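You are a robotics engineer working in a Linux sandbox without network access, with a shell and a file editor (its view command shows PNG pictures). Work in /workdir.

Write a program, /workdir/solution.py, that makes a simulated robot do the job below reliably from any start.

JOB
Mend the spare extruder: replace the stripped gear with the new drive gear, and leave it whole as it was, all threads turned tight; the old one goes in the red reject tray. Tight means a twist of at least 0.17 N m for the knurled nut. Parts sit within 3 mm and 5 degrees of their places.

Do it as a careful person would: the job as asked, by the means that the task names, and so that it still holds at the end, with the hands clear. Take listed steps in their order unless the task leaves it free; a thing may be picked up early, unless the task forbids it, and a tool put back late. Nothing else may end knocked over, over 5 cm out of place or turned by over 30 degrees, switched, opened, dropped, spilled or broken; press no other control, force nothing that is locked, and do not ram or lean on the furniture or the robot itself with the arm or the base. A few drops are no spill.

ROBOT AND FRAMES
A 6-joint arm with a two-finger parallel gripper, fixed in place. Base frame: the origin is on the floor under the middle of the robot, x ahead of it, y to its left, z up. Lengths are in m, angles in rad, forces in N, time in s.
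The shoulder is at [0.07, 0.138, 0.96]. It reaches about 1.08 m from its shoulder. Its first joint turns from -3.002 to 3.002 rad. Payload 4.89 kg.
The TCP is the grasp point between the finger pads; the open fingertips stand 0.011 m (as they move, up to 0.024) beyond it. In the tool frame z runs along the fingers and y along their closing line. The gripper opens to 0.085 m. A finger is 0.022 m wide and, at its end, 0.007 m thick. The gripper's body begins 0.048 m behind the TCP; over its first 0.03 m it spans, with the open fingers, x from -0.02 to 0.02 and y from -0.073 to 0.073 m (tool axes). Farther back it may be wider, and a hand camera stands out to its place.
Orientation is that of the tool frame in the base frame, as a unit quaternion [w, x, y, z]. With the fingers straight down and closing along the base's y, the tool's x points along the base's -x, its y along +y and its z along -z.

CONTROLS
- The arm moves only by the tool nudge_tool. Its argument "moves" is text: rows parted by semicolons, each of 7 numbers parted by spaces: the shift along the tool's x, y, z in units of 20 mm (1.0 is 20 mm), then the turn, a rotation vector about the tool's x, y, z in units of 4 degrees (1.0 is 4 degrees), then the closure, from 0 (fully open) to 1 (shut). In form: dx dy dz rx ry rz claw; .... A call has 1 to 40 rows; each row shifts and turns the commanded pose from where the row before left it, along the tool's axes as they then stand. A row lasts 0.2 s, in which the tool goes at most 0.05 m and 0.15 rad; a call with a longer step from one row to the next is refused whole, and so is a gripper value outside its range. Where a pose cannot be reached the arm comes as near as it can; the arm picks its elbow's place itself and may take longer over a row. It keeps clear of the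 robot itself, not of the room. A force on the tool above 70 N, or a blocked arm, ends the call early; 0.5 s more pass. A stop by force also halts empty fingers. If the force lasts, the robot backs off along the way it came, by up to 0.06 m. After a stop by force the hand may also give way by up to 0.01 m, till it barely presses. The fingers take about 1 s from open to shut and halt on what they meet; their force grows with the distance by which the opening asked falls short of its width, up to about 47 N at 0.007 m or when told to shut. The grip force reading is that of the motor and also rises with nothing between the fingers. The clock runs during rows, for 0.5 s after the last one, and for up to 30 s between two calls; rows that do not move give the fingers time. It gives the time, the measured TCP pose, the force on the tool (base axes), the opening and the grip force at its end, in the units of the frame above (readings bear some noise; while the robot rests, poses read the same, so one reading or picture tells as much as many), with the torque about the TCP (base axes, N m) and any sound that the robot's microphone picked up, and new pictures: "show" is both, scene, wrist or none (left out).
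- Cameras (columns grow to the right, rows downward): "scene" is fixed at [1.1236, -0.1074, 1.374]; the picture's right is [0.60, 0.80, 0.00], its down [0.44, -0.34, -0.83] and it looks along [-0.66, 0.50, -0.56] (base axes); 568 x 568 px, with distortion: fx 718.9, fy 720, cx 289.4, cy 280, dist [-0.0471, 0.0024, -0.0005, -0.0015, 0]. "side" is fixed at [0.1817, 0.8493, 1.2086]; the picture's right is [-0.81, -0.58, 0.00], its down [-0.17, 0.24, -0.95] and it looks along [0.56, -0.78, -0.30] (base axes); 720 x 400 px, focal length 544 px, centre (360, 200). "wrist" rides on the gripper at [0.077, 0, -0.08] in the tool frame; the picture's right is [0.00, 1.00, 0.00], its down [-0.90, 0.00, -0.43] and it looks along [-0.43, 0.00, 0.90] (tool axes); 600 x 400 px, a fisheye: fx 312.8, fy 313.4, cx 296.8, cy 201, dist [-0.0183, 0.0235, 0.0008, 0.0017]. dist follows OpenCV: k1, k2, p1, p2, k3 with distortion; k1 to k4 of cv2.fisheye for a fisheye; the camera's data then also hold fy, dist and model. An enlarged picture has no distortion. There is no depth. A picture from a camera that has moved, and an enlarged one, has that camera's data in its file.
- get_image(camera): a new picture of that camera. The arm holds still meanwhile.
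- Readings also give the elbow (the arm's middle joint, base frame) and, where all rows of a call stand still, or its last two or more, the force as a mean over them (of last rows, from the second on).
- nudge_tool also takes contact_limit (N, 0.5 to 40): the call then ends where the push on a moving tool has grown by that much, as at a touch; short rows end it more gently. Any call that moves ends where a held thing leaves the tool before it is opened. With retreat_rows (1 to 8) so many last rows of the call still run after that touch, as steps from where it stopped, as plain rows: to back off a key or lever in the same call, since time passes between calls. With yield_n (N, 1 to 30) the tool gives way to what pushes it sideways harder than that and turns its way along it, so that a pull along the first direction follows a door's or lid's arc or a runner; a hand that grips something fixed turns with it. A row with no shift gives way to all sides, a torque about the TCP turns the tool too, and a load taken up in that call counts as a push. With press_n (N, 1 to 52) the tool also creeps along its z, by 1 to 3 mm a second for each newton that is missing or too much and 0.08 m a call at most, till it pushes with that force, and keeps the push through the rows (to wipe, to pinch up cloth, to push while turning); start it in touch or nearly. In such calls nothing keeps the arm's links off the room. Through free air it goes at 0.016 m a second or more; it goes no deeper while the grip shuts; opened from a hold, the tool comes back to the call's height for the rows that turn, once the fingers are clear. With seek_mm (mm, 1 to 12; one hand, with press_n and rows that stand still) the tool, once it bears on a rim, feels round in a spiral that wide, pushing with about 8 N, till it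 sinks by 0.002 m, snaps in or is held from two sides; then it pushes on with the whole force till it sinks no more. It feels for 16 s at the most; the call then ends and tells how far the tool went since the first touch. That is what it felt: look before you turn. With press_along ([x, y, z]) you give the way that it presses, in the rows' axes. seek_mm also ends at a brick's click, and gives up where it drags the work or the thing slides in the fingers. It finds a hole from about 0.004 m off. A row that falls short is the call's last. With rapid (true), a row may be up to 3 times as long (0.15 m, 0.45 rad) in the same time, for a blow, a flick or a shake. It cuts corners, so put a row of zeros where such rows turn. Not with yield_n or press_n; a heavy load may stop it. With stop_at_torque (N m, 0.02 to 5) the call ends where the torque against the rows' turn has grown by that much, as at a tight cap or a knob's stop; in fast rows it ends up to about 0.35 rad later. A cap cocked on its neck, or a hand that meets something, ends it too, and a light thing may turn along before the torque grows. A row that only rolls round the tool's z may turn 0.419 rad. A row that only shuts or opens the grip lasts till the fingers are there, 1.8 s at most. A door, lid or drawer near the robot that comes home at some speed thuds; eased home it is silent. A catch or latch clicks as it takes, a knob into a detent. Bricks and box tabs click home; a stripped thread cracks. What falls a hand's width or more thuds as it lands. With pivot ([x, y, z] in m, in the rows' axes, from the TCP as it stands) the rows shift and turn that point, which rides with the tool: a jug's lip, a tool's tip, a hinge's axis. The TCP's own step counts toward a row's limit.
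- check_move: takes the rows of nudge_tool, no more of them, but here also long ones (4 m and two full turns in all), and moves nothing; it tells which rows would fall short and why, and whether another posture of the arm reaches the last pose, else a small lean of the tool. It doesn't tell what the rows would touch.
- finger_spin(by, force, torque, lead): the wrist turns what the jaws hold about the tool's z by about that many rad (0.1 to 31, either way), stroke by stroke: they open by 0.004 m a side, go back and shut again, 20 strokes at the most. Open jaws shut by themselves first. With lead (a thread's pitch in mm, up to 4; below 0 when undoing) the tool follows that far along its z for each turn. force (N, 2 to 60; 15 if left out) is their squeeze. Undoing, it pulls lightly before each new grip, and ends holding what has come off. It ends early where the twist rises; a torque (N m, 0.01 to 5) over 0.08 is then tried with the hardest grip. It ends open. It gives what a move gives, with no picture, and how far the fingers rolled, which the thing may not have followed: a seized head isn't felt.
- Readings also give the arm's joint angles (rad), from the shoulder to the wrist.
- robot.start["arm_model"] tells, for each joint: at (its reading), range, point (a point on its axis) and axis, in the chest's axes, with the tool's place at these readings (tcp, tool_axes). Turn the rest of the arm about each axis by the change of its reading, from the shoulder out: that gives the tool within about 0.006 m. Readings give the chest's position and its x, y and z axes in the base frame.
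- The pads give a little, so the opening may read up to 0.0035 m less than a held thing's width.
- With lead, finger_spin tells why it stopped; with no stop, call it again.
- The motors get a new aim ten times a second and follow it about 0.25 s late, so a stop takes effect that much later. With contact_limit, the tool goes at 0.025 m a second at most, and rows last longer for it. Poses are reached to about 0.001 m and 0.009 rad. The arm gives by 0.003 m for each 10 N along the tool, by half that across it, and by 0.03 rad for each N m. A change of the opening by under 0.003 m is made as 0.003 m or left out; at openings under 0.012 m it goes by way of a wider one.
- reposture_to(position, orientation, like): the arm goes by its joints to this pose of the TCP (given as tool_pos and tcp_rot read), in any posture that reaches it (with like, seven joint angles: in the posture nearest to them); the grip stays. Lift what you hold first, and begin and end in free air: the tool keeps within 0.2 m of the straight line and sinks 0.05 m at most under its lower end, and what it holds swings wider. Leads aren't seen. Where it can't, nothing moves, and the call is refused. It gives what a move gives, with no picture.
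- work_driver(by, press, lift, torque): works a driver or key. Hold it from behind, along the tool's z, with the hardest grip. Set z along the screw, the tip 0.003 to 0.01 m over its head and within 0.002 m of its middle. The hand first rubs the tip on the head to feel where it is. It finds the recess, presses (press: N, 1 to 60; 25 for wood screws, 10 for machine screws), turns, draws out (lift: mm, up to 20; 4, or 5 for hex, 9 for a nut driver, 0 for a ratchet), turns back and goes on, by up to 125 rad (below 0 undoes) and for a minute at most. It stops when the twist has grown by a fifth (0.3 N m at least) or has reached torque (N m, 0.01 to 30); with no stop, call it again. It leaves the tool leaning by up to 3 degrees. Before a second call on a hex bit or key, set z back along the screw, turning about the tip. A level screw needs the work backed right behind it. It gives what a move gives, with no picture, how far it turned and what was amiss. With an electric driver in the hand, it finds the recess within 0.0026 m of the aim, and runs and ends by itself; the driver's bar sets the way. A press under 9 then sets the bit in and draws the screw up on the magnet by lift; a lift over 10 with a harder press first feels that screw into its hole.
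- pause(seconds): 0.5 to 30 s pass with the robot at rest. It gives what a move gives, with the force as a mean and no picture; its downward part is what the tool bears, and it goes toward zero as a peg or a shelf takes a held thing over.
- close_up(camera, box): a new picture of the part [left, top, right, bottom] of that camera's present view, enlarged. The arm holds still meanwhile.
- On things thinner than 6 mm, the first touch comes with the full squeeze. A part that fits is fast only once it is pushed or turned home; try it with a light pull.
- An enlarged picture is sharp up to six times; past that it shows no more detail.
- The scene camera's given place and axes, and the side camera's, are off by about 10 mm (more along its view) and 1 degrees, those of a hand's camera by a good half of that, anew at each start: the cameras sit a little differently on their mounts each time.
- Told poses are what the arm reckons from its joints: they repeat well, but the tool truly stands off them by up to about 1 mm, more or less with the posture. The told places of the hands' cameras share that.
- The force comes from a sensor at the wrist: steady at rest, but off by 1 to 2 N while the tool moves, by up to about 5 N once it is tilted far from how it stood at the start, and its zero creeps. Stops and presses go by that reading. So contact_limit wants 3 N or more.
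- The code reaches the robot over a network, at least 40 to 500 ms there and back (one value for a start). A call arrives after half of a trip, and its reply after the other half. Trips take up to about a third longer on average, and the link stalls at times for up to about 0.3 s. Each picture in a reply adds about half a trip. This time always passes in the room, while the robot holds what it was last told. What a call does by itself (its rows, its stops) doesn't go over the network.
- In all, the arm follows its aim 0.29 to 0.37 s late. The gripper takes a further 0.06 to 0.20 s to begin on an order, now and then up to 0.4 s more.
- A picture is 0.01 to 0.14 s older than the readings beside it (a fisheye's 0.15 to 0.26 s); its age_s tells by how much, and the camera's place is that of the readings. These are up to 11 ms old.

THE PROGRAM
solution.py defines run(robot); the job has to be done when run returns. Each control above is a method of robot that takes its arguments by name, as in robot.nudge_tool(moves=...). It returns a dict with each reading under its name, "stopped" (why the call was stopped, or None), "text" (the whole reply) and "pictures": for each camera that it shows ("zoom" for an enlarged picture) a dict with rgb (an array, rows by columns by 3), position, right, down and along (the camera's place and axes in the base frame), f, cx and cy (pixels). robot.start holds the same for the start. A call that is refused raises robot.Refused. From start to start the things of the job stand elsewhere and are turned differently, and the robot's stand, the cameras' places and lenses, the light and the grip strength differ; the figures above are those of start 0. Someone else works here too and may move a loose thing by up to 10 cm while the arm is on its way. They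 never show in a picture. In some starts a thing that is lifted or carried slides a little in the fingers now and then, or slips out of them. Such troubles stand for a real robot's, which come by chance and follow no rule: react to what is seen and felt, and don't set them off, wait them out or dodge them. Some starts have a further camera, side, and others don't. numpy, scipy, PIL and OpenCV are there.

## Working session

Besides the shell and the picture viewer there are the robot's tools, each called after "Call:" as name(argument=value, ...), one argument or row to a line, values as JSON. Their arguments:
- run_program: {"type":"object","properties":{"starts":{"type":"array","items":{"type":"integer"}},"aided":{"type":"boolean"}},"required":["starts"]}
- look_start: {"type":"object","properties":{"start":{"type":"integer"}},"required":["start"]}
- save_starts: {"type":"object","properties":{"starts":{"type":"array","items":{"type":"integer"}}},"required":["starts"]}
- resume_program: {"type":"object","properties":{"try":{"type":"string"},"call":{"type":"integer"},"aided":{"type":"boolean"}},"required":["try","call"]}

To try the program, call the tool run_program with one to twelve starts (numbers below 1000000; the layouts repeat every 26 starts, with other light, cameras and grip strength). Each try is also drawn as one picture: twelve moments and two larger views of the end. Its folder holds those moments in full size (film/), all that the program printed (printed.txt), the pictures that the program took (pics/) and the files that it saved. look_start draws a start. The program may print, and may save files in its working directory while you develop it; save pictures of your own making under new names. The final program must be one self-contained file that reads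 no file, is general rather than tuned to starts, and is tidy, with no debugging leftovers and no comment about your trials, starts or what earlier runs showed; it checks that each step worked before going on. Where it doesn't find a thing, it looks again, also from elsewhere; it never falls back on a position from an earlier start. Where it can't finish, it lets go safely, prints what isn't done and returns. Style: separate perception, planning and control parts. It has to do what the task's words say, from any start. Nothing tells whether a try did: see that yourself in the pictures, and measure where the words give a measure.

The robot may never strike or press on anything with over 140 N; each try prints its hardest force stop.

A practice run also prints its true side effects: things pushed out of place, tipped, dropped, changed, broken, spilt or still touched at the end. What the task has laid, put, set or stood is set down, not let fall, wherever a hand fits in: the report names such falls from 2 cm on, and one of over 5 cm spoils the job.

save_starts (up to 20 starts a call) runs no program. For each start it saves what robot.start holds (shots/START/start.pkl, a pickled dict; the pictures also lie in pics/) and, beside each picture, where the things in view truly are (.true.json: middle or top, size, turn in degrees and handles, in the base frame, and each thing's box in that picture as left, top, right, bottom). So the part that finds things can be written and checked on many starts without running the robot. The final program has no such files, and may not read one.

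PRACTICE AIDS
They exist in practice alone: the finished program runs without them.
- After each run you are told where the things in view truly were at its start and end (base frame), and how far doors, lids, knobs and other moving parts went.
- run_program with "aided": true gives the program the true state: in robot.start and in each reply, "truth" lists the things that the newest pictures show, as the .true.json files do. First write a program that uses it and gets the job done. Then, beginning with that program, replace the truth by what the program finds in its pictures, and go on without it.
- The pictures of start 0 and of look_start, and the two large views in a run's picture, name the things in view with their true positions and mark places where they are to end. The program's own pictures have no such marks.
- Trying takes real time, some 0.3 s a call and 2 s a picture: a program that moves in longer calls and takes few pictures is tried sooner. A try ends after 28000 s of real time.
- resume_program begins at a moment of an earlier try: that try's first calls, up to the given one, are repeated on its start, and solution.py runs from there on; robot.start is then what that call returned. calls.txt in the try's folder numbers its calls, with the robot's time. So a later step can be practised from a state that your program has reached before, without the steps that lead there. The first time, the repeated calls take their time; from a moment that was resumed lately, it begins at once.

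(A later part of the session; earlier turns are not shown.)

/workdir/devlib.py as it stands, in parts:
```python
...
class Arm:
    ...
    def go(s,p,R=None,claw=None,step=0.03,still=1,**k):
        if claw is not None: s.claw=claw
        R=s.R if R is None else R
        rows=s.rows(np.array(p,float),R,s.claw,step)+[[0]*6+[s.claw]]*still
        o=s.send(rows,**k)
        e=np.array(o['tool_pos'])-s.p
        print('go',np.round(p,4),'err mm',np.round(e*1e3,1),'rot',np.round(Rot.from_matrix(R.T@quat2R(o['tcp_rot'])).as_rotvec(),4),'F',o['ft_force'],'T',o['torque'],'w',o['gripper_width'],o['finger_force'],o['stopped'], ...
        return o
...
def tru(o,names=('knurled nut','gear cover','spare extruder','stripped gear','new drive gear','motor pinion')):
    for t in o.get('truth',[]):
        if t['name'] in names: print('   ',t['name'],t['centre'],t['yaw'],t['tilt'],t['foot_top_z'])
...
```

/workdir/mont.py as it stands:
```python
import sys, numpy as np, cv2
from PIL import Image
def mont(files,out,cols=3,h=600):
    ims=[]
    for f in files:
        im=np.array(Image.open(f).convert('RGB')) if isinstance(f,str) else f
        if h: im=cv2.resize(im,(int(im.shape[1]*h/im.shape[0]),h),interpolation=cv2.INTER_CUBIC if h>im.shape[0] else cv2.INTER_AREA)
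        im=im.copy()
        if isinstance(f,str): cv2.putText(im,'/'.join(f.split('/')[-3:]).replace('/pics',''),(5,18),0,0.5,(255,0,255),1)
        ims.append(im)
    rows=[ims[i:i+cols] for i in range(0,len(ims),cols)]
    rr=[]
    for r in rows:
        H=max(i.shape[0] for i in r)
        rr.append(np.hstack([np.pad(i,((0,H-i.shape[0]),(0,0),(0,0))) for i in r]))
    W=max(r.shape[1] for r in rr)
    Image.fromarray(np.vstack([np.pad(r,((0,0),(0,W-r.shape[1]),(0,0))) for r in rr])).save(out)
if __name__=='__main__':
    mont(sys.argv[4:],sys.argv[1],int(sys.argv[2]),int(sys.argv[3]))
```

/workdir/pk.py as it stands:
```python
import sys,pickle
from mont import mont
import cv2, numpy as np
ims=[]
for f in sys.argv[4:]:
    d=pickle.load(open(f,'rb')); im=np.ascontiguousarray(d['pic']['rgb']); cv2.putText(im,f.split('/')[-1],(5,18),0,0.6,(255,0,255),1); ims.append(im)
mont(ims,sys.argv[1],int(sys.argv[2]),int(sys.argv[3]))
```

View /workdir/v/m.png

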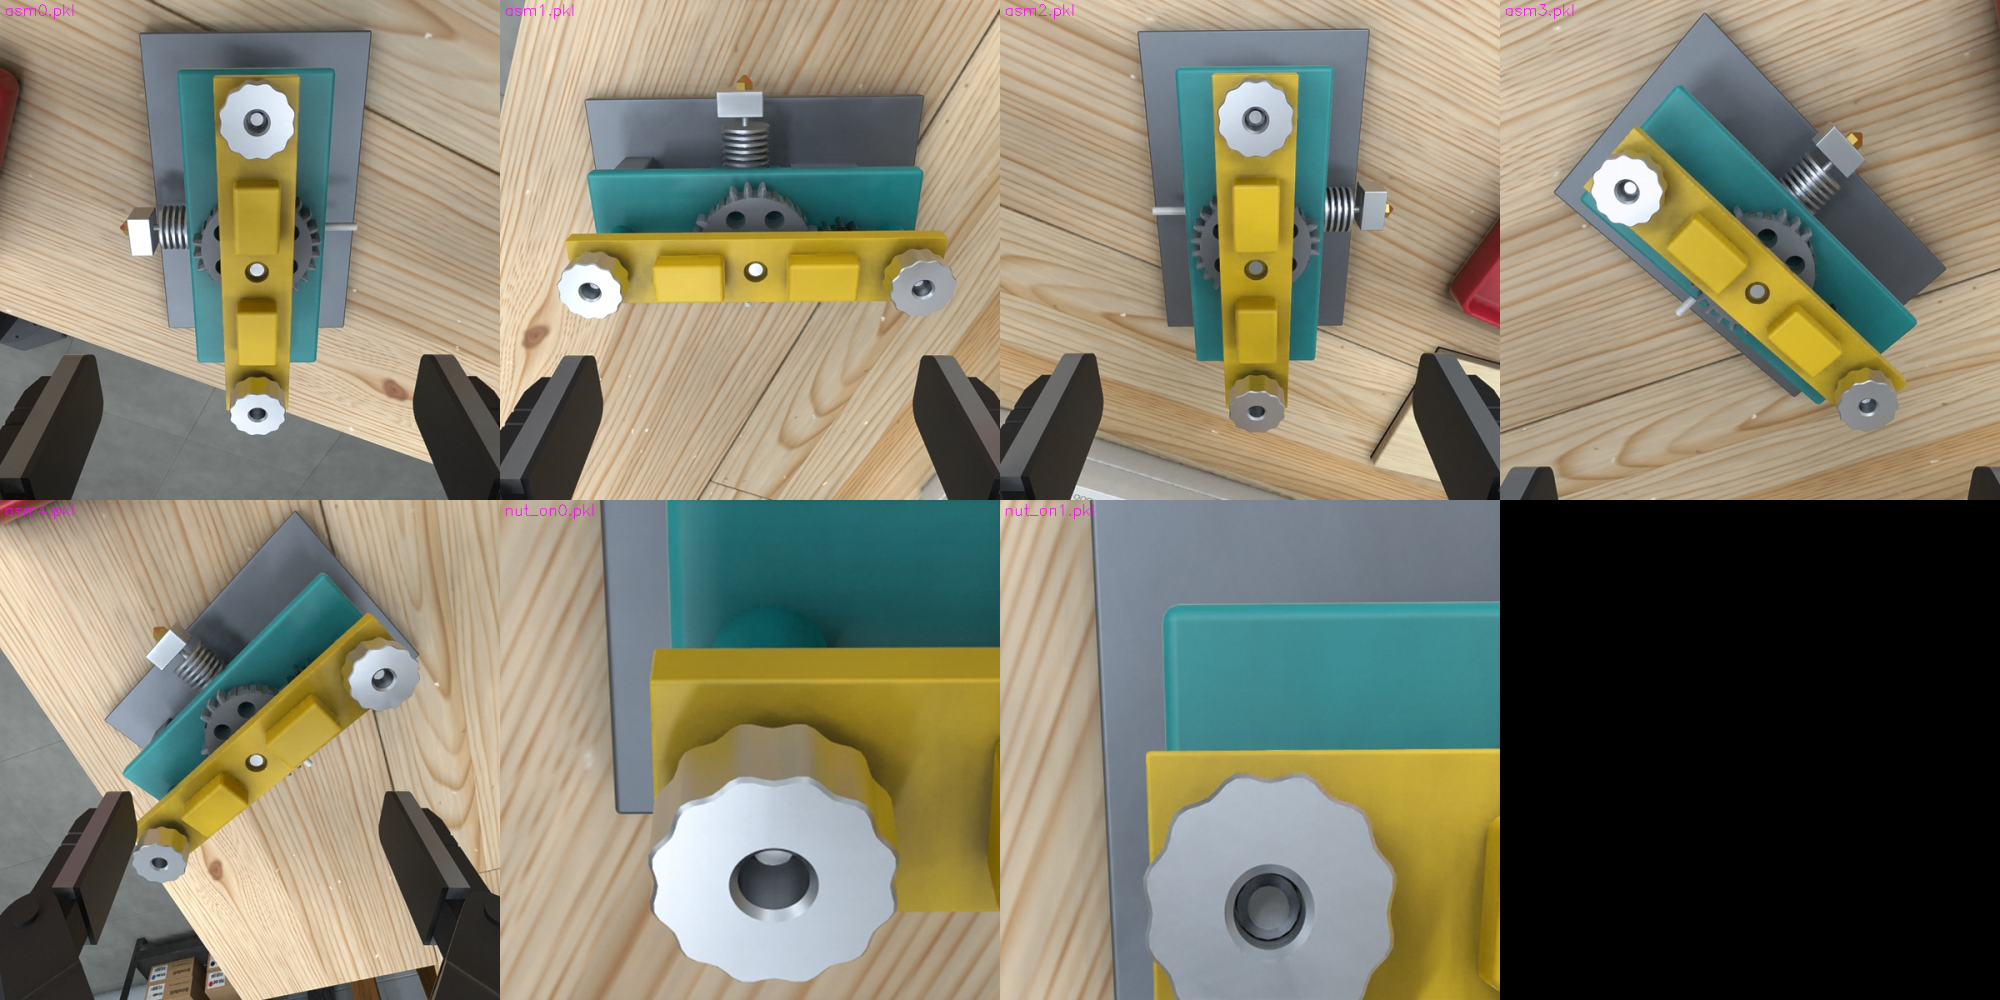

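```bash
cd /workdir; R=runs/010_start0; cut -c1-170 $R/printed.txt | head -62; tail -9 $R/calls.txt;  python3 pk.py v/m.png 4 600 $R/*.pkl
```

```text
go [0.754 0.197 0.996] err mm [-0.4 -0.2 -0.2] rot [ 0.0044  0.0007 -0.0009] F [-0.3, -0.1, 0.4] T [0.01, -0.05, 0.0] w 0.0343 0.0 None t 4.3
go [0.754  0.197  0.9395] err mm [-0.1 -0.5  0. ] rot [ 0.0044  0.0007 -0.0009] F [-0.1, 0.0, 0.5] T [0.01, -0.01, 0.01] w 0.0343 0.0 None t 5.7
go [0.7541 0.1973 0.9395] err mm [-0.2 -0.8  0.1] rot [ 0.0044  0.0007 -0.0009] F [-0.1, 0.1, 0.1] T [-0.02, -0.01, 0.01] w 0.0343 0.1 None t 6.9
go [0.7541 0.1976 0.9394] err mm [-0.2 -1.1  0.2] rot [ 0.0044  0.0007 -0.0009] F [-0.1, 0.1, 0.6] T [-0.01, -0.01, 0.01] w 0.0343 0.1 None t 8.1
go [0.7542 0.1979 0.9394] err mm [ 0.1 -0.6  0.3] rot [ 0.0044  0.0007 -0.0009] F [-0.1, -0.2, 0.4] T [0.03, -0.02, 0.01] w 0.0343 0.0 None t 9.3
grip t 10.8 p [0.7544, 0.1972, 0.9398] F [0.27, -0.34, 0.37] T [0.01, -0.01, 0.02] w 0.0239 46.2 j 2.009  []
turn0 t 13.8 p [0.7539, 0.1959, 0.9403] F [-1.9, -2.18, 1.02] T [-0.07, 0.0, -0.02] w 0.0239 47.1 j -1.133  []
back t 17.1 p [0.7539, 0.196, 0.9401] F [-0.5, -0.1, 0.6] T [0.0, -0.06, 0.0] w 0.0325 0.0 j 2.009  []
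grip t 18.7 p [0.754, 0.1961, 0.9402] F [-0.08, 0.08, 0.62] T [-0.02, -0.01, 0.0] w 0.0239 47.1 j 2.007  []
turn1 t 21.6 p [0.7542, 0.1968, 0.9408] F [-0.17, 0.15, 0.66] T [-0.02, -0.04, 0.02] w 0.0239 47.1 j -1.129  []
back t 25.4 p [0.754, 0.1965, 0.9403] F [-0.1, 0.5, 0.1] T [-0.07, -0.02, 0.02] w 0.0325 0.0 j 2.012  []
grip t 26.7 p [0.754, 0.1965, 0.9404] F [-0.04, 0.31, 0.3] T [-0.03, -0.01, 0.01] w 0.0239 46.8 j 2.012  []
turn2 t 29.6 p [0.7543, 0.1968, 0.9409] F [-0.63, 0.07, 0.3] T [0.02, -0.04, 0.04] w 0.0239 46.6 j -1.131  []
back t 33.0 p [0.7543, 0.1968, 0.9409] F [0.2, 0.2, 0.0] T [-0.03, 0.02, 0.01] w 0.0325 0.1 j 2.012  []
grip t 34.5 p [0.7543, 0.1969, 0.941] F [-0.15, 0.01, 0.45] T [0.03, 0.02, 0.01] w 0.0239 46.9 j 2.012  []
turn3 t 37.5 p [0.7542, 0.1963, 0.9416] F [-2.61, -2.32, 0.34] T [0.01, -0.02, -0.01] w 0.0239 47.0 j -1.134  []
back t 40.8 p [0.7545, 0.1967, 0.9414] F [-0.8, 0.0, 0.2] T [0.0, -0.1, 0.01] w 0.0325 0.0 j 2.009  []
grip t 42.5 p [0.7544, 0.1967, 0.9416] F [-0.51, 0.13, 0.55] T [-0.01, 0.0, 0.01] w 0.0239 46.2 j 2.009  []
turn4 t 45.5 p [0.7541, 0.1963, 0.9421] F [-2.45, -2.46, 0.81] T [0.01, -0.11, -0.02] w 0.0239 46.7 j -1.131  []
back t 49.0 p [0.7542, 0.1964, 0.9417] F [-0.1, 0.1, 0.8] T [-0.01, -0.02, 0.02] w 0.0325 0.1 j 2.007  []
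grip t 50.7 p [0.7543, 0.1964, 0.9419] F [-0.03, 0.1, 0.64] T [-0.03, -0.06, 0.02] w 0.0239 46.5 j 2.005  []
turn5 t 53.6 p [0.7541, 0.1966, 0.9423] F [-0.24, 0.05, 0.4] T [-0.03, -0.04, 0.01] w 0.0239 47.0 j -1.131  []
back t 57.0 p [0.7541, 0.1968, 0.9425] F [-0.3, 0.3, 0.5] T [-0.05, -0.05, 0.02] w 0.0325 0.1 j 2.012  []
grip t 58.5 p [0.7542, 0.1968, 0.9426] F [0.08, 0.02, 0.5] T [-0.04, -0.02, 0.02] w 0.0239 47.2 j 2.011  []
turn6 t 61.5 p [0.7542, 0.1963, 0.943] F [0.04, -0.06, 0.61] T [-0.02, -0.09, 0.02] w 0.0239 47.2 j -1.127  []
back t 65.2 p [0.7542, 0.1964, 0.9427] F [-0.4, 0.0, 0.3] T [-0.01, -0.05, 0.02] w 0.0325 0.0 j 2.011  []
grip t 66.6 p [0.7543, 0.1964, 0.9429] F [0.06, 0.14, 0.47] T [-0.02, -0.02, 0.0] w 0.0239 46.3 j 2.011  []
turn7 t 69.6 p [0.7543, 0.1967, 0.9434] F [-0.42, 0.32, 0.4] T [-0.01, -0.03, 0.03] w 0.0239 47.1 j -1.126  []
back t 73.1 p [0.7543, 0.1967, 0.9434] F [0.0, -0.1, 0.4] T [0.02, 0.01, 0.02] w 0.0325 0.0 j 2.009  []
grip t 74.5 p [0.7542, 0.1969, 0.9435] F [0.1, -0.12, 0.7] T [0.06, 0.0, 0.01] w 0.0239 46.5 j 2.009  []
turn8 t 77.4 p [0.7541, 0.1965, 0.944] F [0.06, 0.04, 0.93] T [-0.03, -0.09, 0.01] w 0.0239 46.4 j -1.129  []
back t 80.8 p [0.754, 0.1966, 0.9439] F [0.1, 0.4, 0.3] T [-0.05, 0.02, 0.01] w 0.0325 0.1 j 2.011  []
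grip t 82.3 p [0.7538, 0.1964, 0.9442] F [0.33, 0.42, 0.68] T [-0.06, 0.04, 0.02] w 0.0239 46.4 j 2.011  []
turn9 t 85.3 p [0.7539, 0.1967, 0.9447] F [-0.27, 0.33, 1.06] T [-0.01, -0.04, 0.02] w 0.0239 46.8 j -1.129  []
pull t 86.8 p [0.7539, 0.1967, 0.9447] F [-0.17, 0.07, -4.31] T [-0.05, -0.07, 0.02] w 0.0239 46.3 j -1.129  []
back t 91.3 p [0.7539, 0.1967, 0.9443] F [0.1, 0.1, 0.3] T [-0.02, 0.02, 0.0] w 0.0325 0.1 j 2.012  []
grip t 92.7 p [0.754, 0.1967, 0.9445] F [0.24, -0.15, 0.55] T [0.0, 0.02, 0.02] w 0.0239 46.8 j 2.012  []
turn10 t 95.6 p [0.7538, 0.1965, 0.945] F [-0.11, -0.21, 0.54] T [-0.05, -0.08, 0.02] w 0.0239 46.5 j -1.131  []
pull t 97.2 p [0.7538, 0.1965, 0.945] F [-0.19, -0.07, -4.59] T [-0.04, -0.09, 0.02] w 0.0239 46.3 j -1.131  []
back t 101.5 p [0.754, 0.1965, 0.945] F [0.2, -0.1, 0.3] T [0.01, 0.02, 0.02] w 0.0325 0.1 j 2.011  []
grip t 103.1 p [0.754, 0.1965, 0.9451] F [-0.32, -0.08, 0.58] T [-0.05, -0.03, 0.01] w 0.0239 46.7 j 2.011  []
turn11 t 106.0 p [0.7539, 0.197, 0.9456] F [-0.17, 0.31, 0.5] T [-0.02, -0.03, 0.03] w 0.0239 46.7 j -1.133  []
pull t 107.6 p [0.7539, 0.197, 0.9456] F [-0.11, -0.01, -4.84] T [-0.03, -0.03, 0.03] w 0.0239 46.4 j -1.133  []
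back t 112.1 p [0.7542, 0.1967, 0.945] F [0.1, 0.0, 0.5] T [-0.01, 0.02, 0.02] w 0.0325 0.0 j 2.011  []
grip t 113.6 p [0.7542, 0.1967, 0.9452] F [-0.13, 0.0, 0.49] T [-0.02, 0.03, 0.01] w 0.0239 46.7 j 2.009  []
turn12 t 116.6 p [0.7542, 0.1968, 0.9459] F [0.03, 0.03, 0.02] T [-0.03, -0.02, 0.02] w 0.0239 46.8 j -1.129  []
pull t 118.2 p [0.7543, 0.1968, 0.9488] F [-0.12, 0.04, -0.02] T [0.0, 0.06, 0.0] w 0.0239 46.9 j -1.129  []
go [0.7538 0.1975 0.9684] err mm [ 0.4 -0.6  0.4] rot [-0.0039  0.0021  0.0036] F [0.2, 0.1, -0.1] T [-0.01, 0.02, -0.02] w 0.0239 47.7 None t 120.0
go [0.7538 0.1975 0.99  ] err mm [-0.  -0.7  0.3] rot [-0.0039  0.0021  0.0036] F [0.0, 0.0, -0.5] T [-0.01, 0.01, 0.0] w 0.0239 47.1 None t 121.3
go [0.53 0.46 0.99] err mm [ 1.  -0.1  0.5] rot [-0.0074 -0.0031  0.0007] F [-0.1, -0.3, 0.1] T [0.06, -0.01, 0.01] w 0.0239 46.3 None t 124.6
STOP stopped in row 6: the held thing left the tool; the commanded pose is now the measured one
Traceback (most recent call last):
  File "solution.py", line 33, in run
    setdown(a,P,0.82+0.0065+0.0242,0.5)
    ~~~~~~~^^^^^^^^^^^^^^^^^^^^^^^^^^^^
  File "solution.py", line 22, in setdown
    a.go([*a.p[:2],0.99]); a.go([*P,0.99],down(0.8)); a.go([*P,z+0.006])
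                                                      ~~~~^^^^^^^^^^^^^^
47 112.1 s nudge_tool
48 113.6 s nudge_tool
49 116.6 s nudge_tool
50 118.2 s nudge_tool
51 120.0 s nudge_tool
52 120.1 s close_up
53 121.3 s nudge_tool
54 124.6 s nudge_tool
55 126.2 s nudge_tool
```

View /workdir/v/m.png

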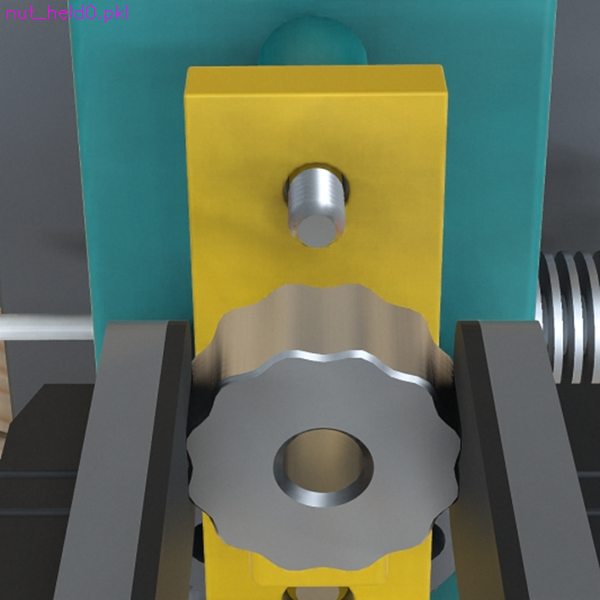

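```bash
cd /workdir; cp solution.py disasm.py; cat > solution.py <<'E'
import sys; sys.path.insert(0,'/workdir')
from devlib import *
def run(robot):
    a=Arm(robot); a.claw=1
    for i in range(3):
        o=robot.pause(seconds=3); o=robot.get_image(camera='wrist'); tru(o,['knurled nut']); print(a.p)
    for z in (0.96,0.93,0.90,0.88,0.87,0.86):
        o=a.go([*a.p[:2],z],show='wrist'); tru(o,['knurled nut'])
E
```

```text
(no output)
```

Call:
resume_program(
  try="runs/010_start0",
  call=54,
  aided=true,
)

```text
start 0: the program crashed; ended at 140 s after 9 calls; force stops 0; side effects: none; picture: runs/011_start0/film.png
truly, at the start (base frame, m): spare extruder middle [0.771, 0.255, 0.868], turned -110.0 degrees; motor pinion middle [0.786, 0.287, 0.889], turned -92.0 degrees; new drive gear middle [0.64, 0.49, 0.839], turned -1.0 degrees; gear cover middle [0.774, 0.253, 0.91], turned -110.0 degrees; knurled nut middle [0.795, 0.31, 0.916], turned -110.0 degrees; knurled nut middle [0.754, 0.197, 0.916], turned -110.0 degrees; stripped gear middle [0.774, 0.253, 0.89], turned -110.0 degrees; red reject tray top [0.604, 0.357, 0.824], turned -45.0 degrees; red reject tray middle [0.604, 0.357, 0.832], turned -45.0 degrees
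truly, at the end (base frame, m): spare extruder middle [0.771, 0.255, 0.868], turned -110.0 degrees; motor pinion middle [0.786, 0.287, 0.889], turned -92.0 degrees; new drive gear middle [0.64, 0.49, 0.839], turned -1.0 degrees; gear cover middle [0.774, 0.253, 0.91], turned -110.0 degrees; knurled nut middle [0.795, 0.31, 0.916], turned -110.0 degrees; knurled nut middle [0.524, 0.47, 0.832], turned 34.0 degrees; stripped gear middle [0.774, 0.253, 0.89], turned -110.0 degrees; red reject tray top [0.604, 0.357, 0.824], turned -45.0 degrees; red reject tray middle [0.604, 0.357, 0.832], turned -45.0 degrees; parts board middle [0.687, 0.475, 0.829], turned -38.0 degrees; alcohol spray bottle middle [0.728, 0.615, 0.932], turned -31.0 degrees; sponge middle [0.636, 0.686, 0.836]; spray bottle trigger middle [0.702, 0.631, 1.0], turned to -0.0 degrees (shut 0.0, open 20.0); sanding block middle [0.541, 0.746, 0.835], turned 67.0 degrees; filament curl middle [0.742, 0.707, 0.827], turned 35.0 degrees; dryer plug middle [0.886, 0.54, 0.867], turned -45.0 degrees
truly, parts that move: lamp head turns from 0 (shut) to 60 (open) degrees: -0 at the start, -0 to -0 on the way, -0 at the end; spray bottle trigger turns from 0 (shut) to 20 (open) degrees: -0 at the start, -0 to -0 on the way, -0 at the end
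    knurled nut [0.795, 0.31, 0.916] -110.0 0 [0.909, 0.923]
    knurled nut [0.531, 0.46, 0.967] 46.0 1 [0.96, 0.974]
[0.5309 0.4599 0.9905]
    knurled nut [0.795, 0.31, 0.916] -110.0 0 [0.909, 0.923]
    knurled nut [0.531, 0.46, 0.967] 46.0 1 [0.96, 0.974]
[0.5309 0.4599 0.9905]
    knurled nut [0.795, 0.31, 0.916] -110.0 0 [0.909, 0.923]
    knurled nut [0.531, 0.46, 0.967] 46.0 1 [0.96, 0.974]
[0.5309 0.4599 0.9905]
go [0.5309 0.4599 0.96  ] err mm [ 0.1 -0.3 -0.2] rot [ 0.0081  0.0013 -0.    ] F [0.0, 0.4, 0.3] T [-0.05, 0.0, 0.01] w 0.0239 46.7 None t 137.5
    knurled nut [0.795, 0.31, 0.916] -110.0 0 [0.909, 0.923]
    knurled nut [0.531, 0.46, 0.937] 46.0 0 [0.93, 0.944]
go [0.5309 0.4599 0.93  ] err mm [-0.2 -0.3  0. ] rot [ 0.0081  0.0013 -0.    ] F [-0.4, 0.2, 0.1] T [-0.03, -0.05, 0.0] w 0.0239 46.9 None t 138.7
    knurled nut [0.795, 0.31, 0.916] -110.0 0 [0.909, 0.923]
    knurled nut [0.531, 0.46, 0.907] 46.0 0 [0.9, 0.914]
STOP stopped in row 3: the held thing left the tool; the commanded pose is now the measured one
Traceback (most recent call last):
  File "solution.py", line 8, in run
    o=a.go([*a.p[:2],z],show='wrist'); tru(o,['knurled nut'])
  File "/workdir/devlib.py", line 34, in go
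    o=s.send(rows,**k)
  File "/workdir/devlib.py", line 28, in send
    if 'contact_limit' not in k and 'stop_at_torque' not in k: raise RuntimeError(s.last['text'])
                                                               ^^^^^^^^^^^^^^^^^^^^^^^^^^^^^^^^^^
RuntimeError: time_s: 139.8
tool_pos: [0.5303, 0.4594, 0.8996]
tcp_rot: [0.001, -0.389, 0.921, -0.001]
ft_force: [0.1, -0.5, 0.3]
torque: [0.06, 0.02, 0.0]
gripper_width: 0.0
finger_force: 23.1
joint angles: [0.569, 0.496, 0.0, 1.588, 2.084, 1.573, -0.23]
elbow: [0.227, 0.1149, 1.3342]
joints allow a turn about the tool's z of: [3.142, -2.793]
chest position: [0.0001, -0.0, 0.96]
chest axes: [[1.0, 0.0, 0.0], [0.0, 1.0, 0.0], [0.0, 0.0, 1.0]]
stopped in row 3: the held thing left the tool; the commanded pose is now the measured one
```

```bash
cd /workdir; cat > c.py <<'E'
import pickle, json, numpy as np
np.set_printoptions(precision=3,suppress=True,linewidth=200)
for i in range(26):
    s=pickle.load(open(f'shots/{i}/start.pkl','rb')); m=s['arm_model']; P=np.array(m['point'])
    t=json.load(open(f'shots/{i}/pics/000_scene.true.json'))['things']
    def slack(c,z):
        r=np.hypot(c[0]-P[0,0],c[1]-P[0,1]); rr=np.sqrt(r*r-0.134**2)-0.1
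        return round((0.817-np.hypot(rr,z+0.242-0.96))*1000)
    print(i,P[0],np.round([np.linalg.norm(P[3]-P[1]),np.linalg.norm(P[4]-P[3]),np.linalg.norm(P[6]-m['tcp'])],3),'nuts',[slack(x['centre'],0.95) for x in t if x['name']=='knurled nut'],'cover',[slack(x['centre'],0.96) for x in t if x['name']=='gear cover'],'gear',[slack(x['centre'],0.86) for x in t if x['name']=='new drive gear'])
E
python3 c.py
```

```text
0 [0.06 0.   0.  ] [0.445 0.392 0.142] nuts [92, 165] cover [128] gear [154]
1 [0.06 0.   0.  ] [0.445 0.392 0.142] nuts [168, 52] cover [107] gear [58]
2 [0.06 0.   0.  ] [0.445 0.392 0.142] nuts [114, 67] cover [89] gear [21]
3 [0.06 0.   0.  ] [0.445 0.392 0.142] nuts [75, 21] cover [47] gear [54]
4 [0.06 0.   0.  ] [0.445 0.392 0.142] nuts [125, 62] cover [91] gear [210]
5 [0.06 0.   0.  ] [0.445 0.392 0.142] nuts [202, 109] cover [152] gear [81]
6 [0.06 0.   0.  ] [0.445 0.392 0.142] nuts [117, 74] cover [95] gear [256]
7 [0.06 0.   0.  ] [0.445 0.392 0.142] nuts [75, -33] cover [18] gear [134]
8 [0.06 0.   0.  ] [0.445 0.392 0.142] nuts [68, 48] cover [57] gear [217]
9 [0.06 0.   0.  ] [0.445 0.392 0.142] nuts [193, 145] cover [168] gear [59]
10 [0.06 0.   0.  ] [0.445 0.392 0.142] nuts [46, 0] cover [21] gear [-85]
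11 [0.06 0.   0.  ] [0.445 0.392 0.142] nuts [118, 47] cover [81] gear [110]
12 [0.06 0.   0.  ] [0.445 0.392 0.142] nuts [54, -17] cover [17] gear [91]
13 [0.06 0.   0.  ] [0.445 0.392 0.142] nuts [159, 102] cover [129] gear [298]
14 [0.06 0.   0.  ] [0.445 0.392 0.142] nuts [116, 18] cover [64] gear [-3]
15 [0.06 0.   0.  ] [0.445 0.392 0.142] nuts [109, 27] cover [66] gear [17]
16 [0.06 0.   0.  ] [0.445 0.392 0.142] nuts [88, 32] cover [58] gear [100]
17 [0.06 0.   0.  ] [0.445 0.392 0.142] nuts [138, 61] cover [98] gear [51]
18 [0.06 0.   0.  ] [0.445 0.392 0.142] nuts [200, 107] cover [150] gear [29]
19 [0.06 0.   0.  ] [0.445 0.392 0.142] nuts [26, -9] cover [7] gear [105]
20 [0.06 0.   0.  ] [0.445 0.392 0.142] nuts [167, 91] cover [128] gear [59]
21 [0.06 0.   0.  ] [0.445 0.392 0.142] nuts [169, 137] cover [152] gear [63]
22 [0.06 0.   0.  ] [0.445 0.392 0.142] nuts [149, 113] cover [130] gear [62]
23 [0.06 0.   0.  ] [0.445 0.392 0.142] nuts [138, 37] cover [85] gear [-7]
24 [0.06 0.   0.  ] [0.445 0.392 0.142] nuts [67, -39] cover [11] gear [7]
25 [0.06 0.   0.  ] [0.445 0.392 0.142] nuts [106, 33] cover [67] gear [221]
```

```bash
cd /workdir && ls && cat devlib.py && cat disasm.py && cat mont.py pk.py
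```

```text
__pycache__
c.py
devlib.py
disasm.py
mont.py
pics
pk.py
runs
shots
solution.py
start0
v
import numpy as np, cv2, pickle
from scipy.spatial.transform import Rotation as Rot
def quat2R(q): return Rot.from_quat([q[1],q[2],q[3],q[0]]).as_matrix()
def down(yaw):
    """tool pointing down; yaw=0: tool x = -X, y=+Y"""
    return Rot.from_euler('z',yaw).as_matrix()@np.diag([-1.,1,-1])
class Arm:
    def __init__(s,robot):
        s.r=robot; s.last=robot.start; s.claw=0.
        s.sync()
    def sync(s):
        s.p=np.array(s.last['tool_pos']); s.R=quat2R(s.last['tcp_rot'])
    def rows(s,p,R,claw,step=0.03,rstep=0.12):
        dp=p-s.p; rv=Rot.from_matrix(s.R.T@R).as_rotvec()
        n=int(max(1,np.ceil(np.linalg.norm(dp)/step),np.ceil(np.linalg.norm(rv)/rstep)))
        out=[];Rc=s.R.copy()
        for i in range(n):
            d=Rc.T@dp/n
            out.append(list(d/0.02)+list(np.degrees(rv/n)/4)+[claw])
            Rc=Rc@Rot.from_rotvec(rv/n).as_matrix()
        s.p=np.array(p,float); s.R=R
        return out
    def send(s,rows,**k):
        for i in range(0,len(rows),40):
            s.last=s.r.nudge_tool(moves='; '.join(' '.join('%.5f'%v for v in r) for r in rows[i:i+40]),**k)
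            if s.last['stopped']:
                print('STOP',s.last['stopped'])
                if 'contact_limit' not in k and 'stop_at_torque' not in k: raise RuntimeError(s.last['text'])
        return s.last
    def go(s,p,R=None,claw=None,step=0.03,still=1,**k):
        if claw is not None: s.claw=claw
        R=s.R if R is None else R
        rows=s.rows(np.array(p,float),R,s.claw,step)+[[0]*6+[s.claw]]*still
        o=s.send(rows,**k)
        e=np.array(o['tool_pos'])-s.p
        print('go',np.round(p,4),'err mm',np.round(e*1e3,1),'rot',np.round(Rot.from_matrix(R.T@quat2R(o['tcp_rot'])).as_rotvec(),4),'F',o['ft_force'],'T',o['torque'],'w',o['gripper_width'],o['finger_force'],o['stopped'],'t',o['time_s'])
        return o
def things(o,name):
    return [t for t in o['truth'] if t['name']==name]
def st(tag,o):
    print(tag,'t',o['time_s'],'p',o['tool_pos'],'F',o.get('mean force',o['ft_force']),'T',o['torque'],'w',o['gripper_width'],o['finger_force'],'j',o['joint angles'][-1],(o['stopped'] or '')[:60], [l for l in o['text'].split('\n') if 'sound' in l or 'heard' in l])
def tru(o,names=('knurled nut','gear cover','spare extruder','stripped gear','new drive gear','motor pinion')):
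    for t in o.get('truth',[]):
        if t['name'] in names: print('   ',t['name'],t['centre'],t['yaw'],t['tilt'],t['foot_top_z'])
def roll(deg,claw):
    n=int(np.ceil(abs(deg)/23.5)); return [[0,0,0,0,0,deg/4/n,claw]]*n
def dz(mm,claw): return [[0,0,-mm/20,0,0,0,claw]]
def still(claw,n=1): return [[0]*6+[claw]]*n
def settle(a,tgt,n=3):
    o=a.go(tgt)
    for i in range(n):
        e=np.array(tgt)-np.array(o['tool_pos'])
        if np.abs(e).max()<0.0004 or np.abs(e).max()>0.002: break
        o=a.go(a.p+e*0.6)
    return o
CAM_P=np.array([0.077,0,-0.0803]); CAM_R=np.array([[0,1,0],[-0.9026,0,-0.4305],[-0.4305,0,0.9026]]).T
def zoom(a,c,rad,tag=None):
    o=a.last; R=quat2R(o['tcp_rot']); cp=np.array(o['tool_pos'])+R@CAM_P; cR=R@CAM_R
    v=cR.T@(np.array(c)-cp); r=np.hypot(v[0],v[1]); th=np.arctan2(r,v[2])
    u=np.array([296.8,201])+313*th*v[:2]/max(r,1e-9); h=max(50,313*np.arctan(rad/np.linalg.norm(v)))
    h=min(h,199); u=np.clip(u,[h,h],[600-h,400-h])
    z=a.r.close_up(camera='wrist',box=[int(u[0]-h),int(u[1]-h),int(u[0]+h),int(u[1]+h)])
    if tag:
        pickle.dump(dict(pic=z['pictures']['zoom'],tool={k:o[k] for k in('tool_pos','tcp_rot','gripper_width','joint angles')},truth=z.get('truth')),open(tag+'.pkl','wb'))
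    return z
import sys; sys.path.insert(0,'/workdir')
from devlib import *
def unscrew(a,robot,n,ztcp):
    a.go(n+[0,0,0.08],down(np.radians(-110)),claw=0.6)
    settle(a,[*n[:2],ztcp])
    for k in range(16):
        o=a.send(still(1.0)); st('grip',o); p0=np.array(o['tool_pos'])
        o=a.send(roll(-180,1)+dz(0.5,1)+still(1,2)); st('turn%d'%k,o); a.p[2]+=0.0005
        a.R=down(np.radians(70))
        z=o['tool_pos'][2]; e=(np.array(o['tool_pos'])-p0)*[1,1,0]
        if k>=9:
            o=a.send(dz(2.5,1)+still(1,3)); st('pull',o)
            if o['tool_pos'][2]-z>0.0014: a.p[2]+=0.0025; break
            o=a.send(dz(-2.5,1))
        rows=still(0.62)+dz(5,0.62)+roll(180,0.62)+dz(-5,0.62); a.R=down(np.radians(-110))
        a.p[2]-=0
        rows+=a.rows(a.p+e*0.4,a.R,0.62)
        o=a.send(rows); st('back',o)
    a.claw=1
    a.go(a.p+[0,0,0.02],contact_limit=5)
def setdown(a,P,z,claw):
    a.go([*a.p[:2],0.99]); a.go([*P,0.99],down(0.8)); a.go([*P,z+0.006])
    o=a.go([*P,z-0.006],step=0.001,contact_limit=4,still=0); a.p[2]=o['tool_pos'][2]
    a.go(a.p,claw=claw); a.go(a.p+[0,0,0.03])
def run(robot):
    a=Arm(robot)
    T=robot.start['truth']
    n=[np.array(t['centre']) for t in T if t['name']=='knurled nut']
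    c=(n[0]+n[1])/2; c[2]=0.909
    for k,P in enumerate([(0.53,0.46),(0.49,0.50)]):
        unscrew(a,robot,n[1-k],0.9395)
        zoom(a,a.p-[0,0,0.027],0.025,'nut_held%d'%k)
        setdown(a,P,0.82+0.0065+0.0242,0.5)
        zoom(a,[*P,0.827],0.025,'nut_table%d'%k)
        a.go([*P,0.99])
    a.go(c+[0,0,0.08],down(np.radians(70)),claw=0.5,still=2); zoom(a,c,0.085,'cover0')
    settle(a,[*c[:2],0.9028+0.0238])
    o=a.go(a.p,claw=1)
    zoom(a,c,0.085,'cover_held0')
    o=a.go(a.p+[0,0,0.025],contact_limit=5)
    zoom(a,c,0.085,'cover_held1')
    setdown(a,(0.40,0.58),0.821+0.0238,0.5)
    zoom(a,[0.40,0.58,0.827],0.085,'cover_table0')
    a.go([0.4,0.58,0.99],claw=0)
    c[2]=0.889
    for i,(th,h,off) in enumerate([(-110,0.06,0),(-20,0.06,0),(70,0.06,0),(-20,0.06,0.077)]):
        a.go(c+[off*np.cos(np.radians(th)),off*np.sin(np.radians(th)),h],down(np.radians(th)),still=2); zoom(a,c,0.085,'open%d'%i); zoom(a,c,0.05,'openz%d'%i)
    a.go(c+[0,0,0.06],down(np.radians(-20)),claw=0.6)
    settle(a,[*c[:2],0.891+0.0246])
    o=a.go(a.p,claw=1)
    o=a.go(a.p+[0,0,0.035],contact_limit=5)
    zoom(a,a.p-[0,0,0.025],0.04,'old_held0')
    setdown(a,(0.604,0.357),0.824+0.011+0.0246,0.6)
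    o=a.go([0.604,0.357,0.99],show='wrist',claw=0); tru(o)
    c[2]=0.88
    for i,(th,h,off) in enumerate([(-110,0.07,0),(-20,0.07,0),(70,0.07,0),(-20,0.07,0.077)]):
        a.go(c+[off*np.cos(np.radians(th)),off*np.sin(np.radians(th)),h],down(np.radians(th)),still=2); zoom(a,c,0.085,'bare%d'%i); zoom(a,c,0.05,'barez%d'%i)
    g=np.array([0.64,0.49,0.838])
    a.go([*a.p[:2],1.0]); a.go([*g[:2],1.0],down(0.7))
    for i,(th,h,off) in enumerate([(0,0.06,0),(90,0.06,0),(45,0.06,0.04)]):
        a.go(g+[off*np.cos(np.radians(th)),off*np.sin(np.radians(th)),h],down(np.radians(th)),still=2); zoom(a,g,0.04,'new%d'%i)
    a.go([*g[:2],0.9],down(0.7))
import sys, numpy as np, cv2
from PIL import Image
def mont(files,out,cols=3,h=600):
    ims=[]
    for f in files:
        im=np.array(Image.open(f).convert('RGB')) if isinstance(f,str) else f
        if h: im=cv2.resize(im,(int(im.shape[1]*h/im.shape[0]),h),interpolation=cv2.INTER_CUBIC if h>im.shape[0] else cv2.INTER_AREA)
        im=im.copy()
        if isinstance(f,str): cv2.putText(im,'/'.join(f.split('/')[-3:]).replace('/pics',''),(5,18),0,0.5,(255,0,255),1)
        ims.append(im)
    rows=[ims[i:i+cols] for i in range(0,len(ims),cols)]
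    rr=[]
    for r in rows:
        H=max(i.shape[0] for i in r)
        rr.append(np.hstack([np.pad(i,((0,H-i.shape[0]),(0,0),(0,0))) for i in r]))
    W=max(r.shape[1] for r in rr)
    Image.fromarray(np.vstack([np.pad(r,((0,0),(0,W-r.shape[1]),(0,0))) for r in rr])).save(out)
if __name__=='__main__':
    mont(sys.argv[4:],sys.argv[1],int(sys.argv[2]),int(sys.argv[3]))
import sys,pickle
from mont import mont
import cv2, numpy as np
ims=[]
for f in sys.argv[4:]:
    d=pickle.load(open(f,'rb')); im=np.ascontiguousarray(d['pic']['rgb']); cv2.putText(im,f.split('/')[-1],(5,18),0,0.6,(255,0,255),1); ims.append(im)
mont(ims,sys.argv[1],int(sys.argv[2]),int(sys.argv[3]))
```

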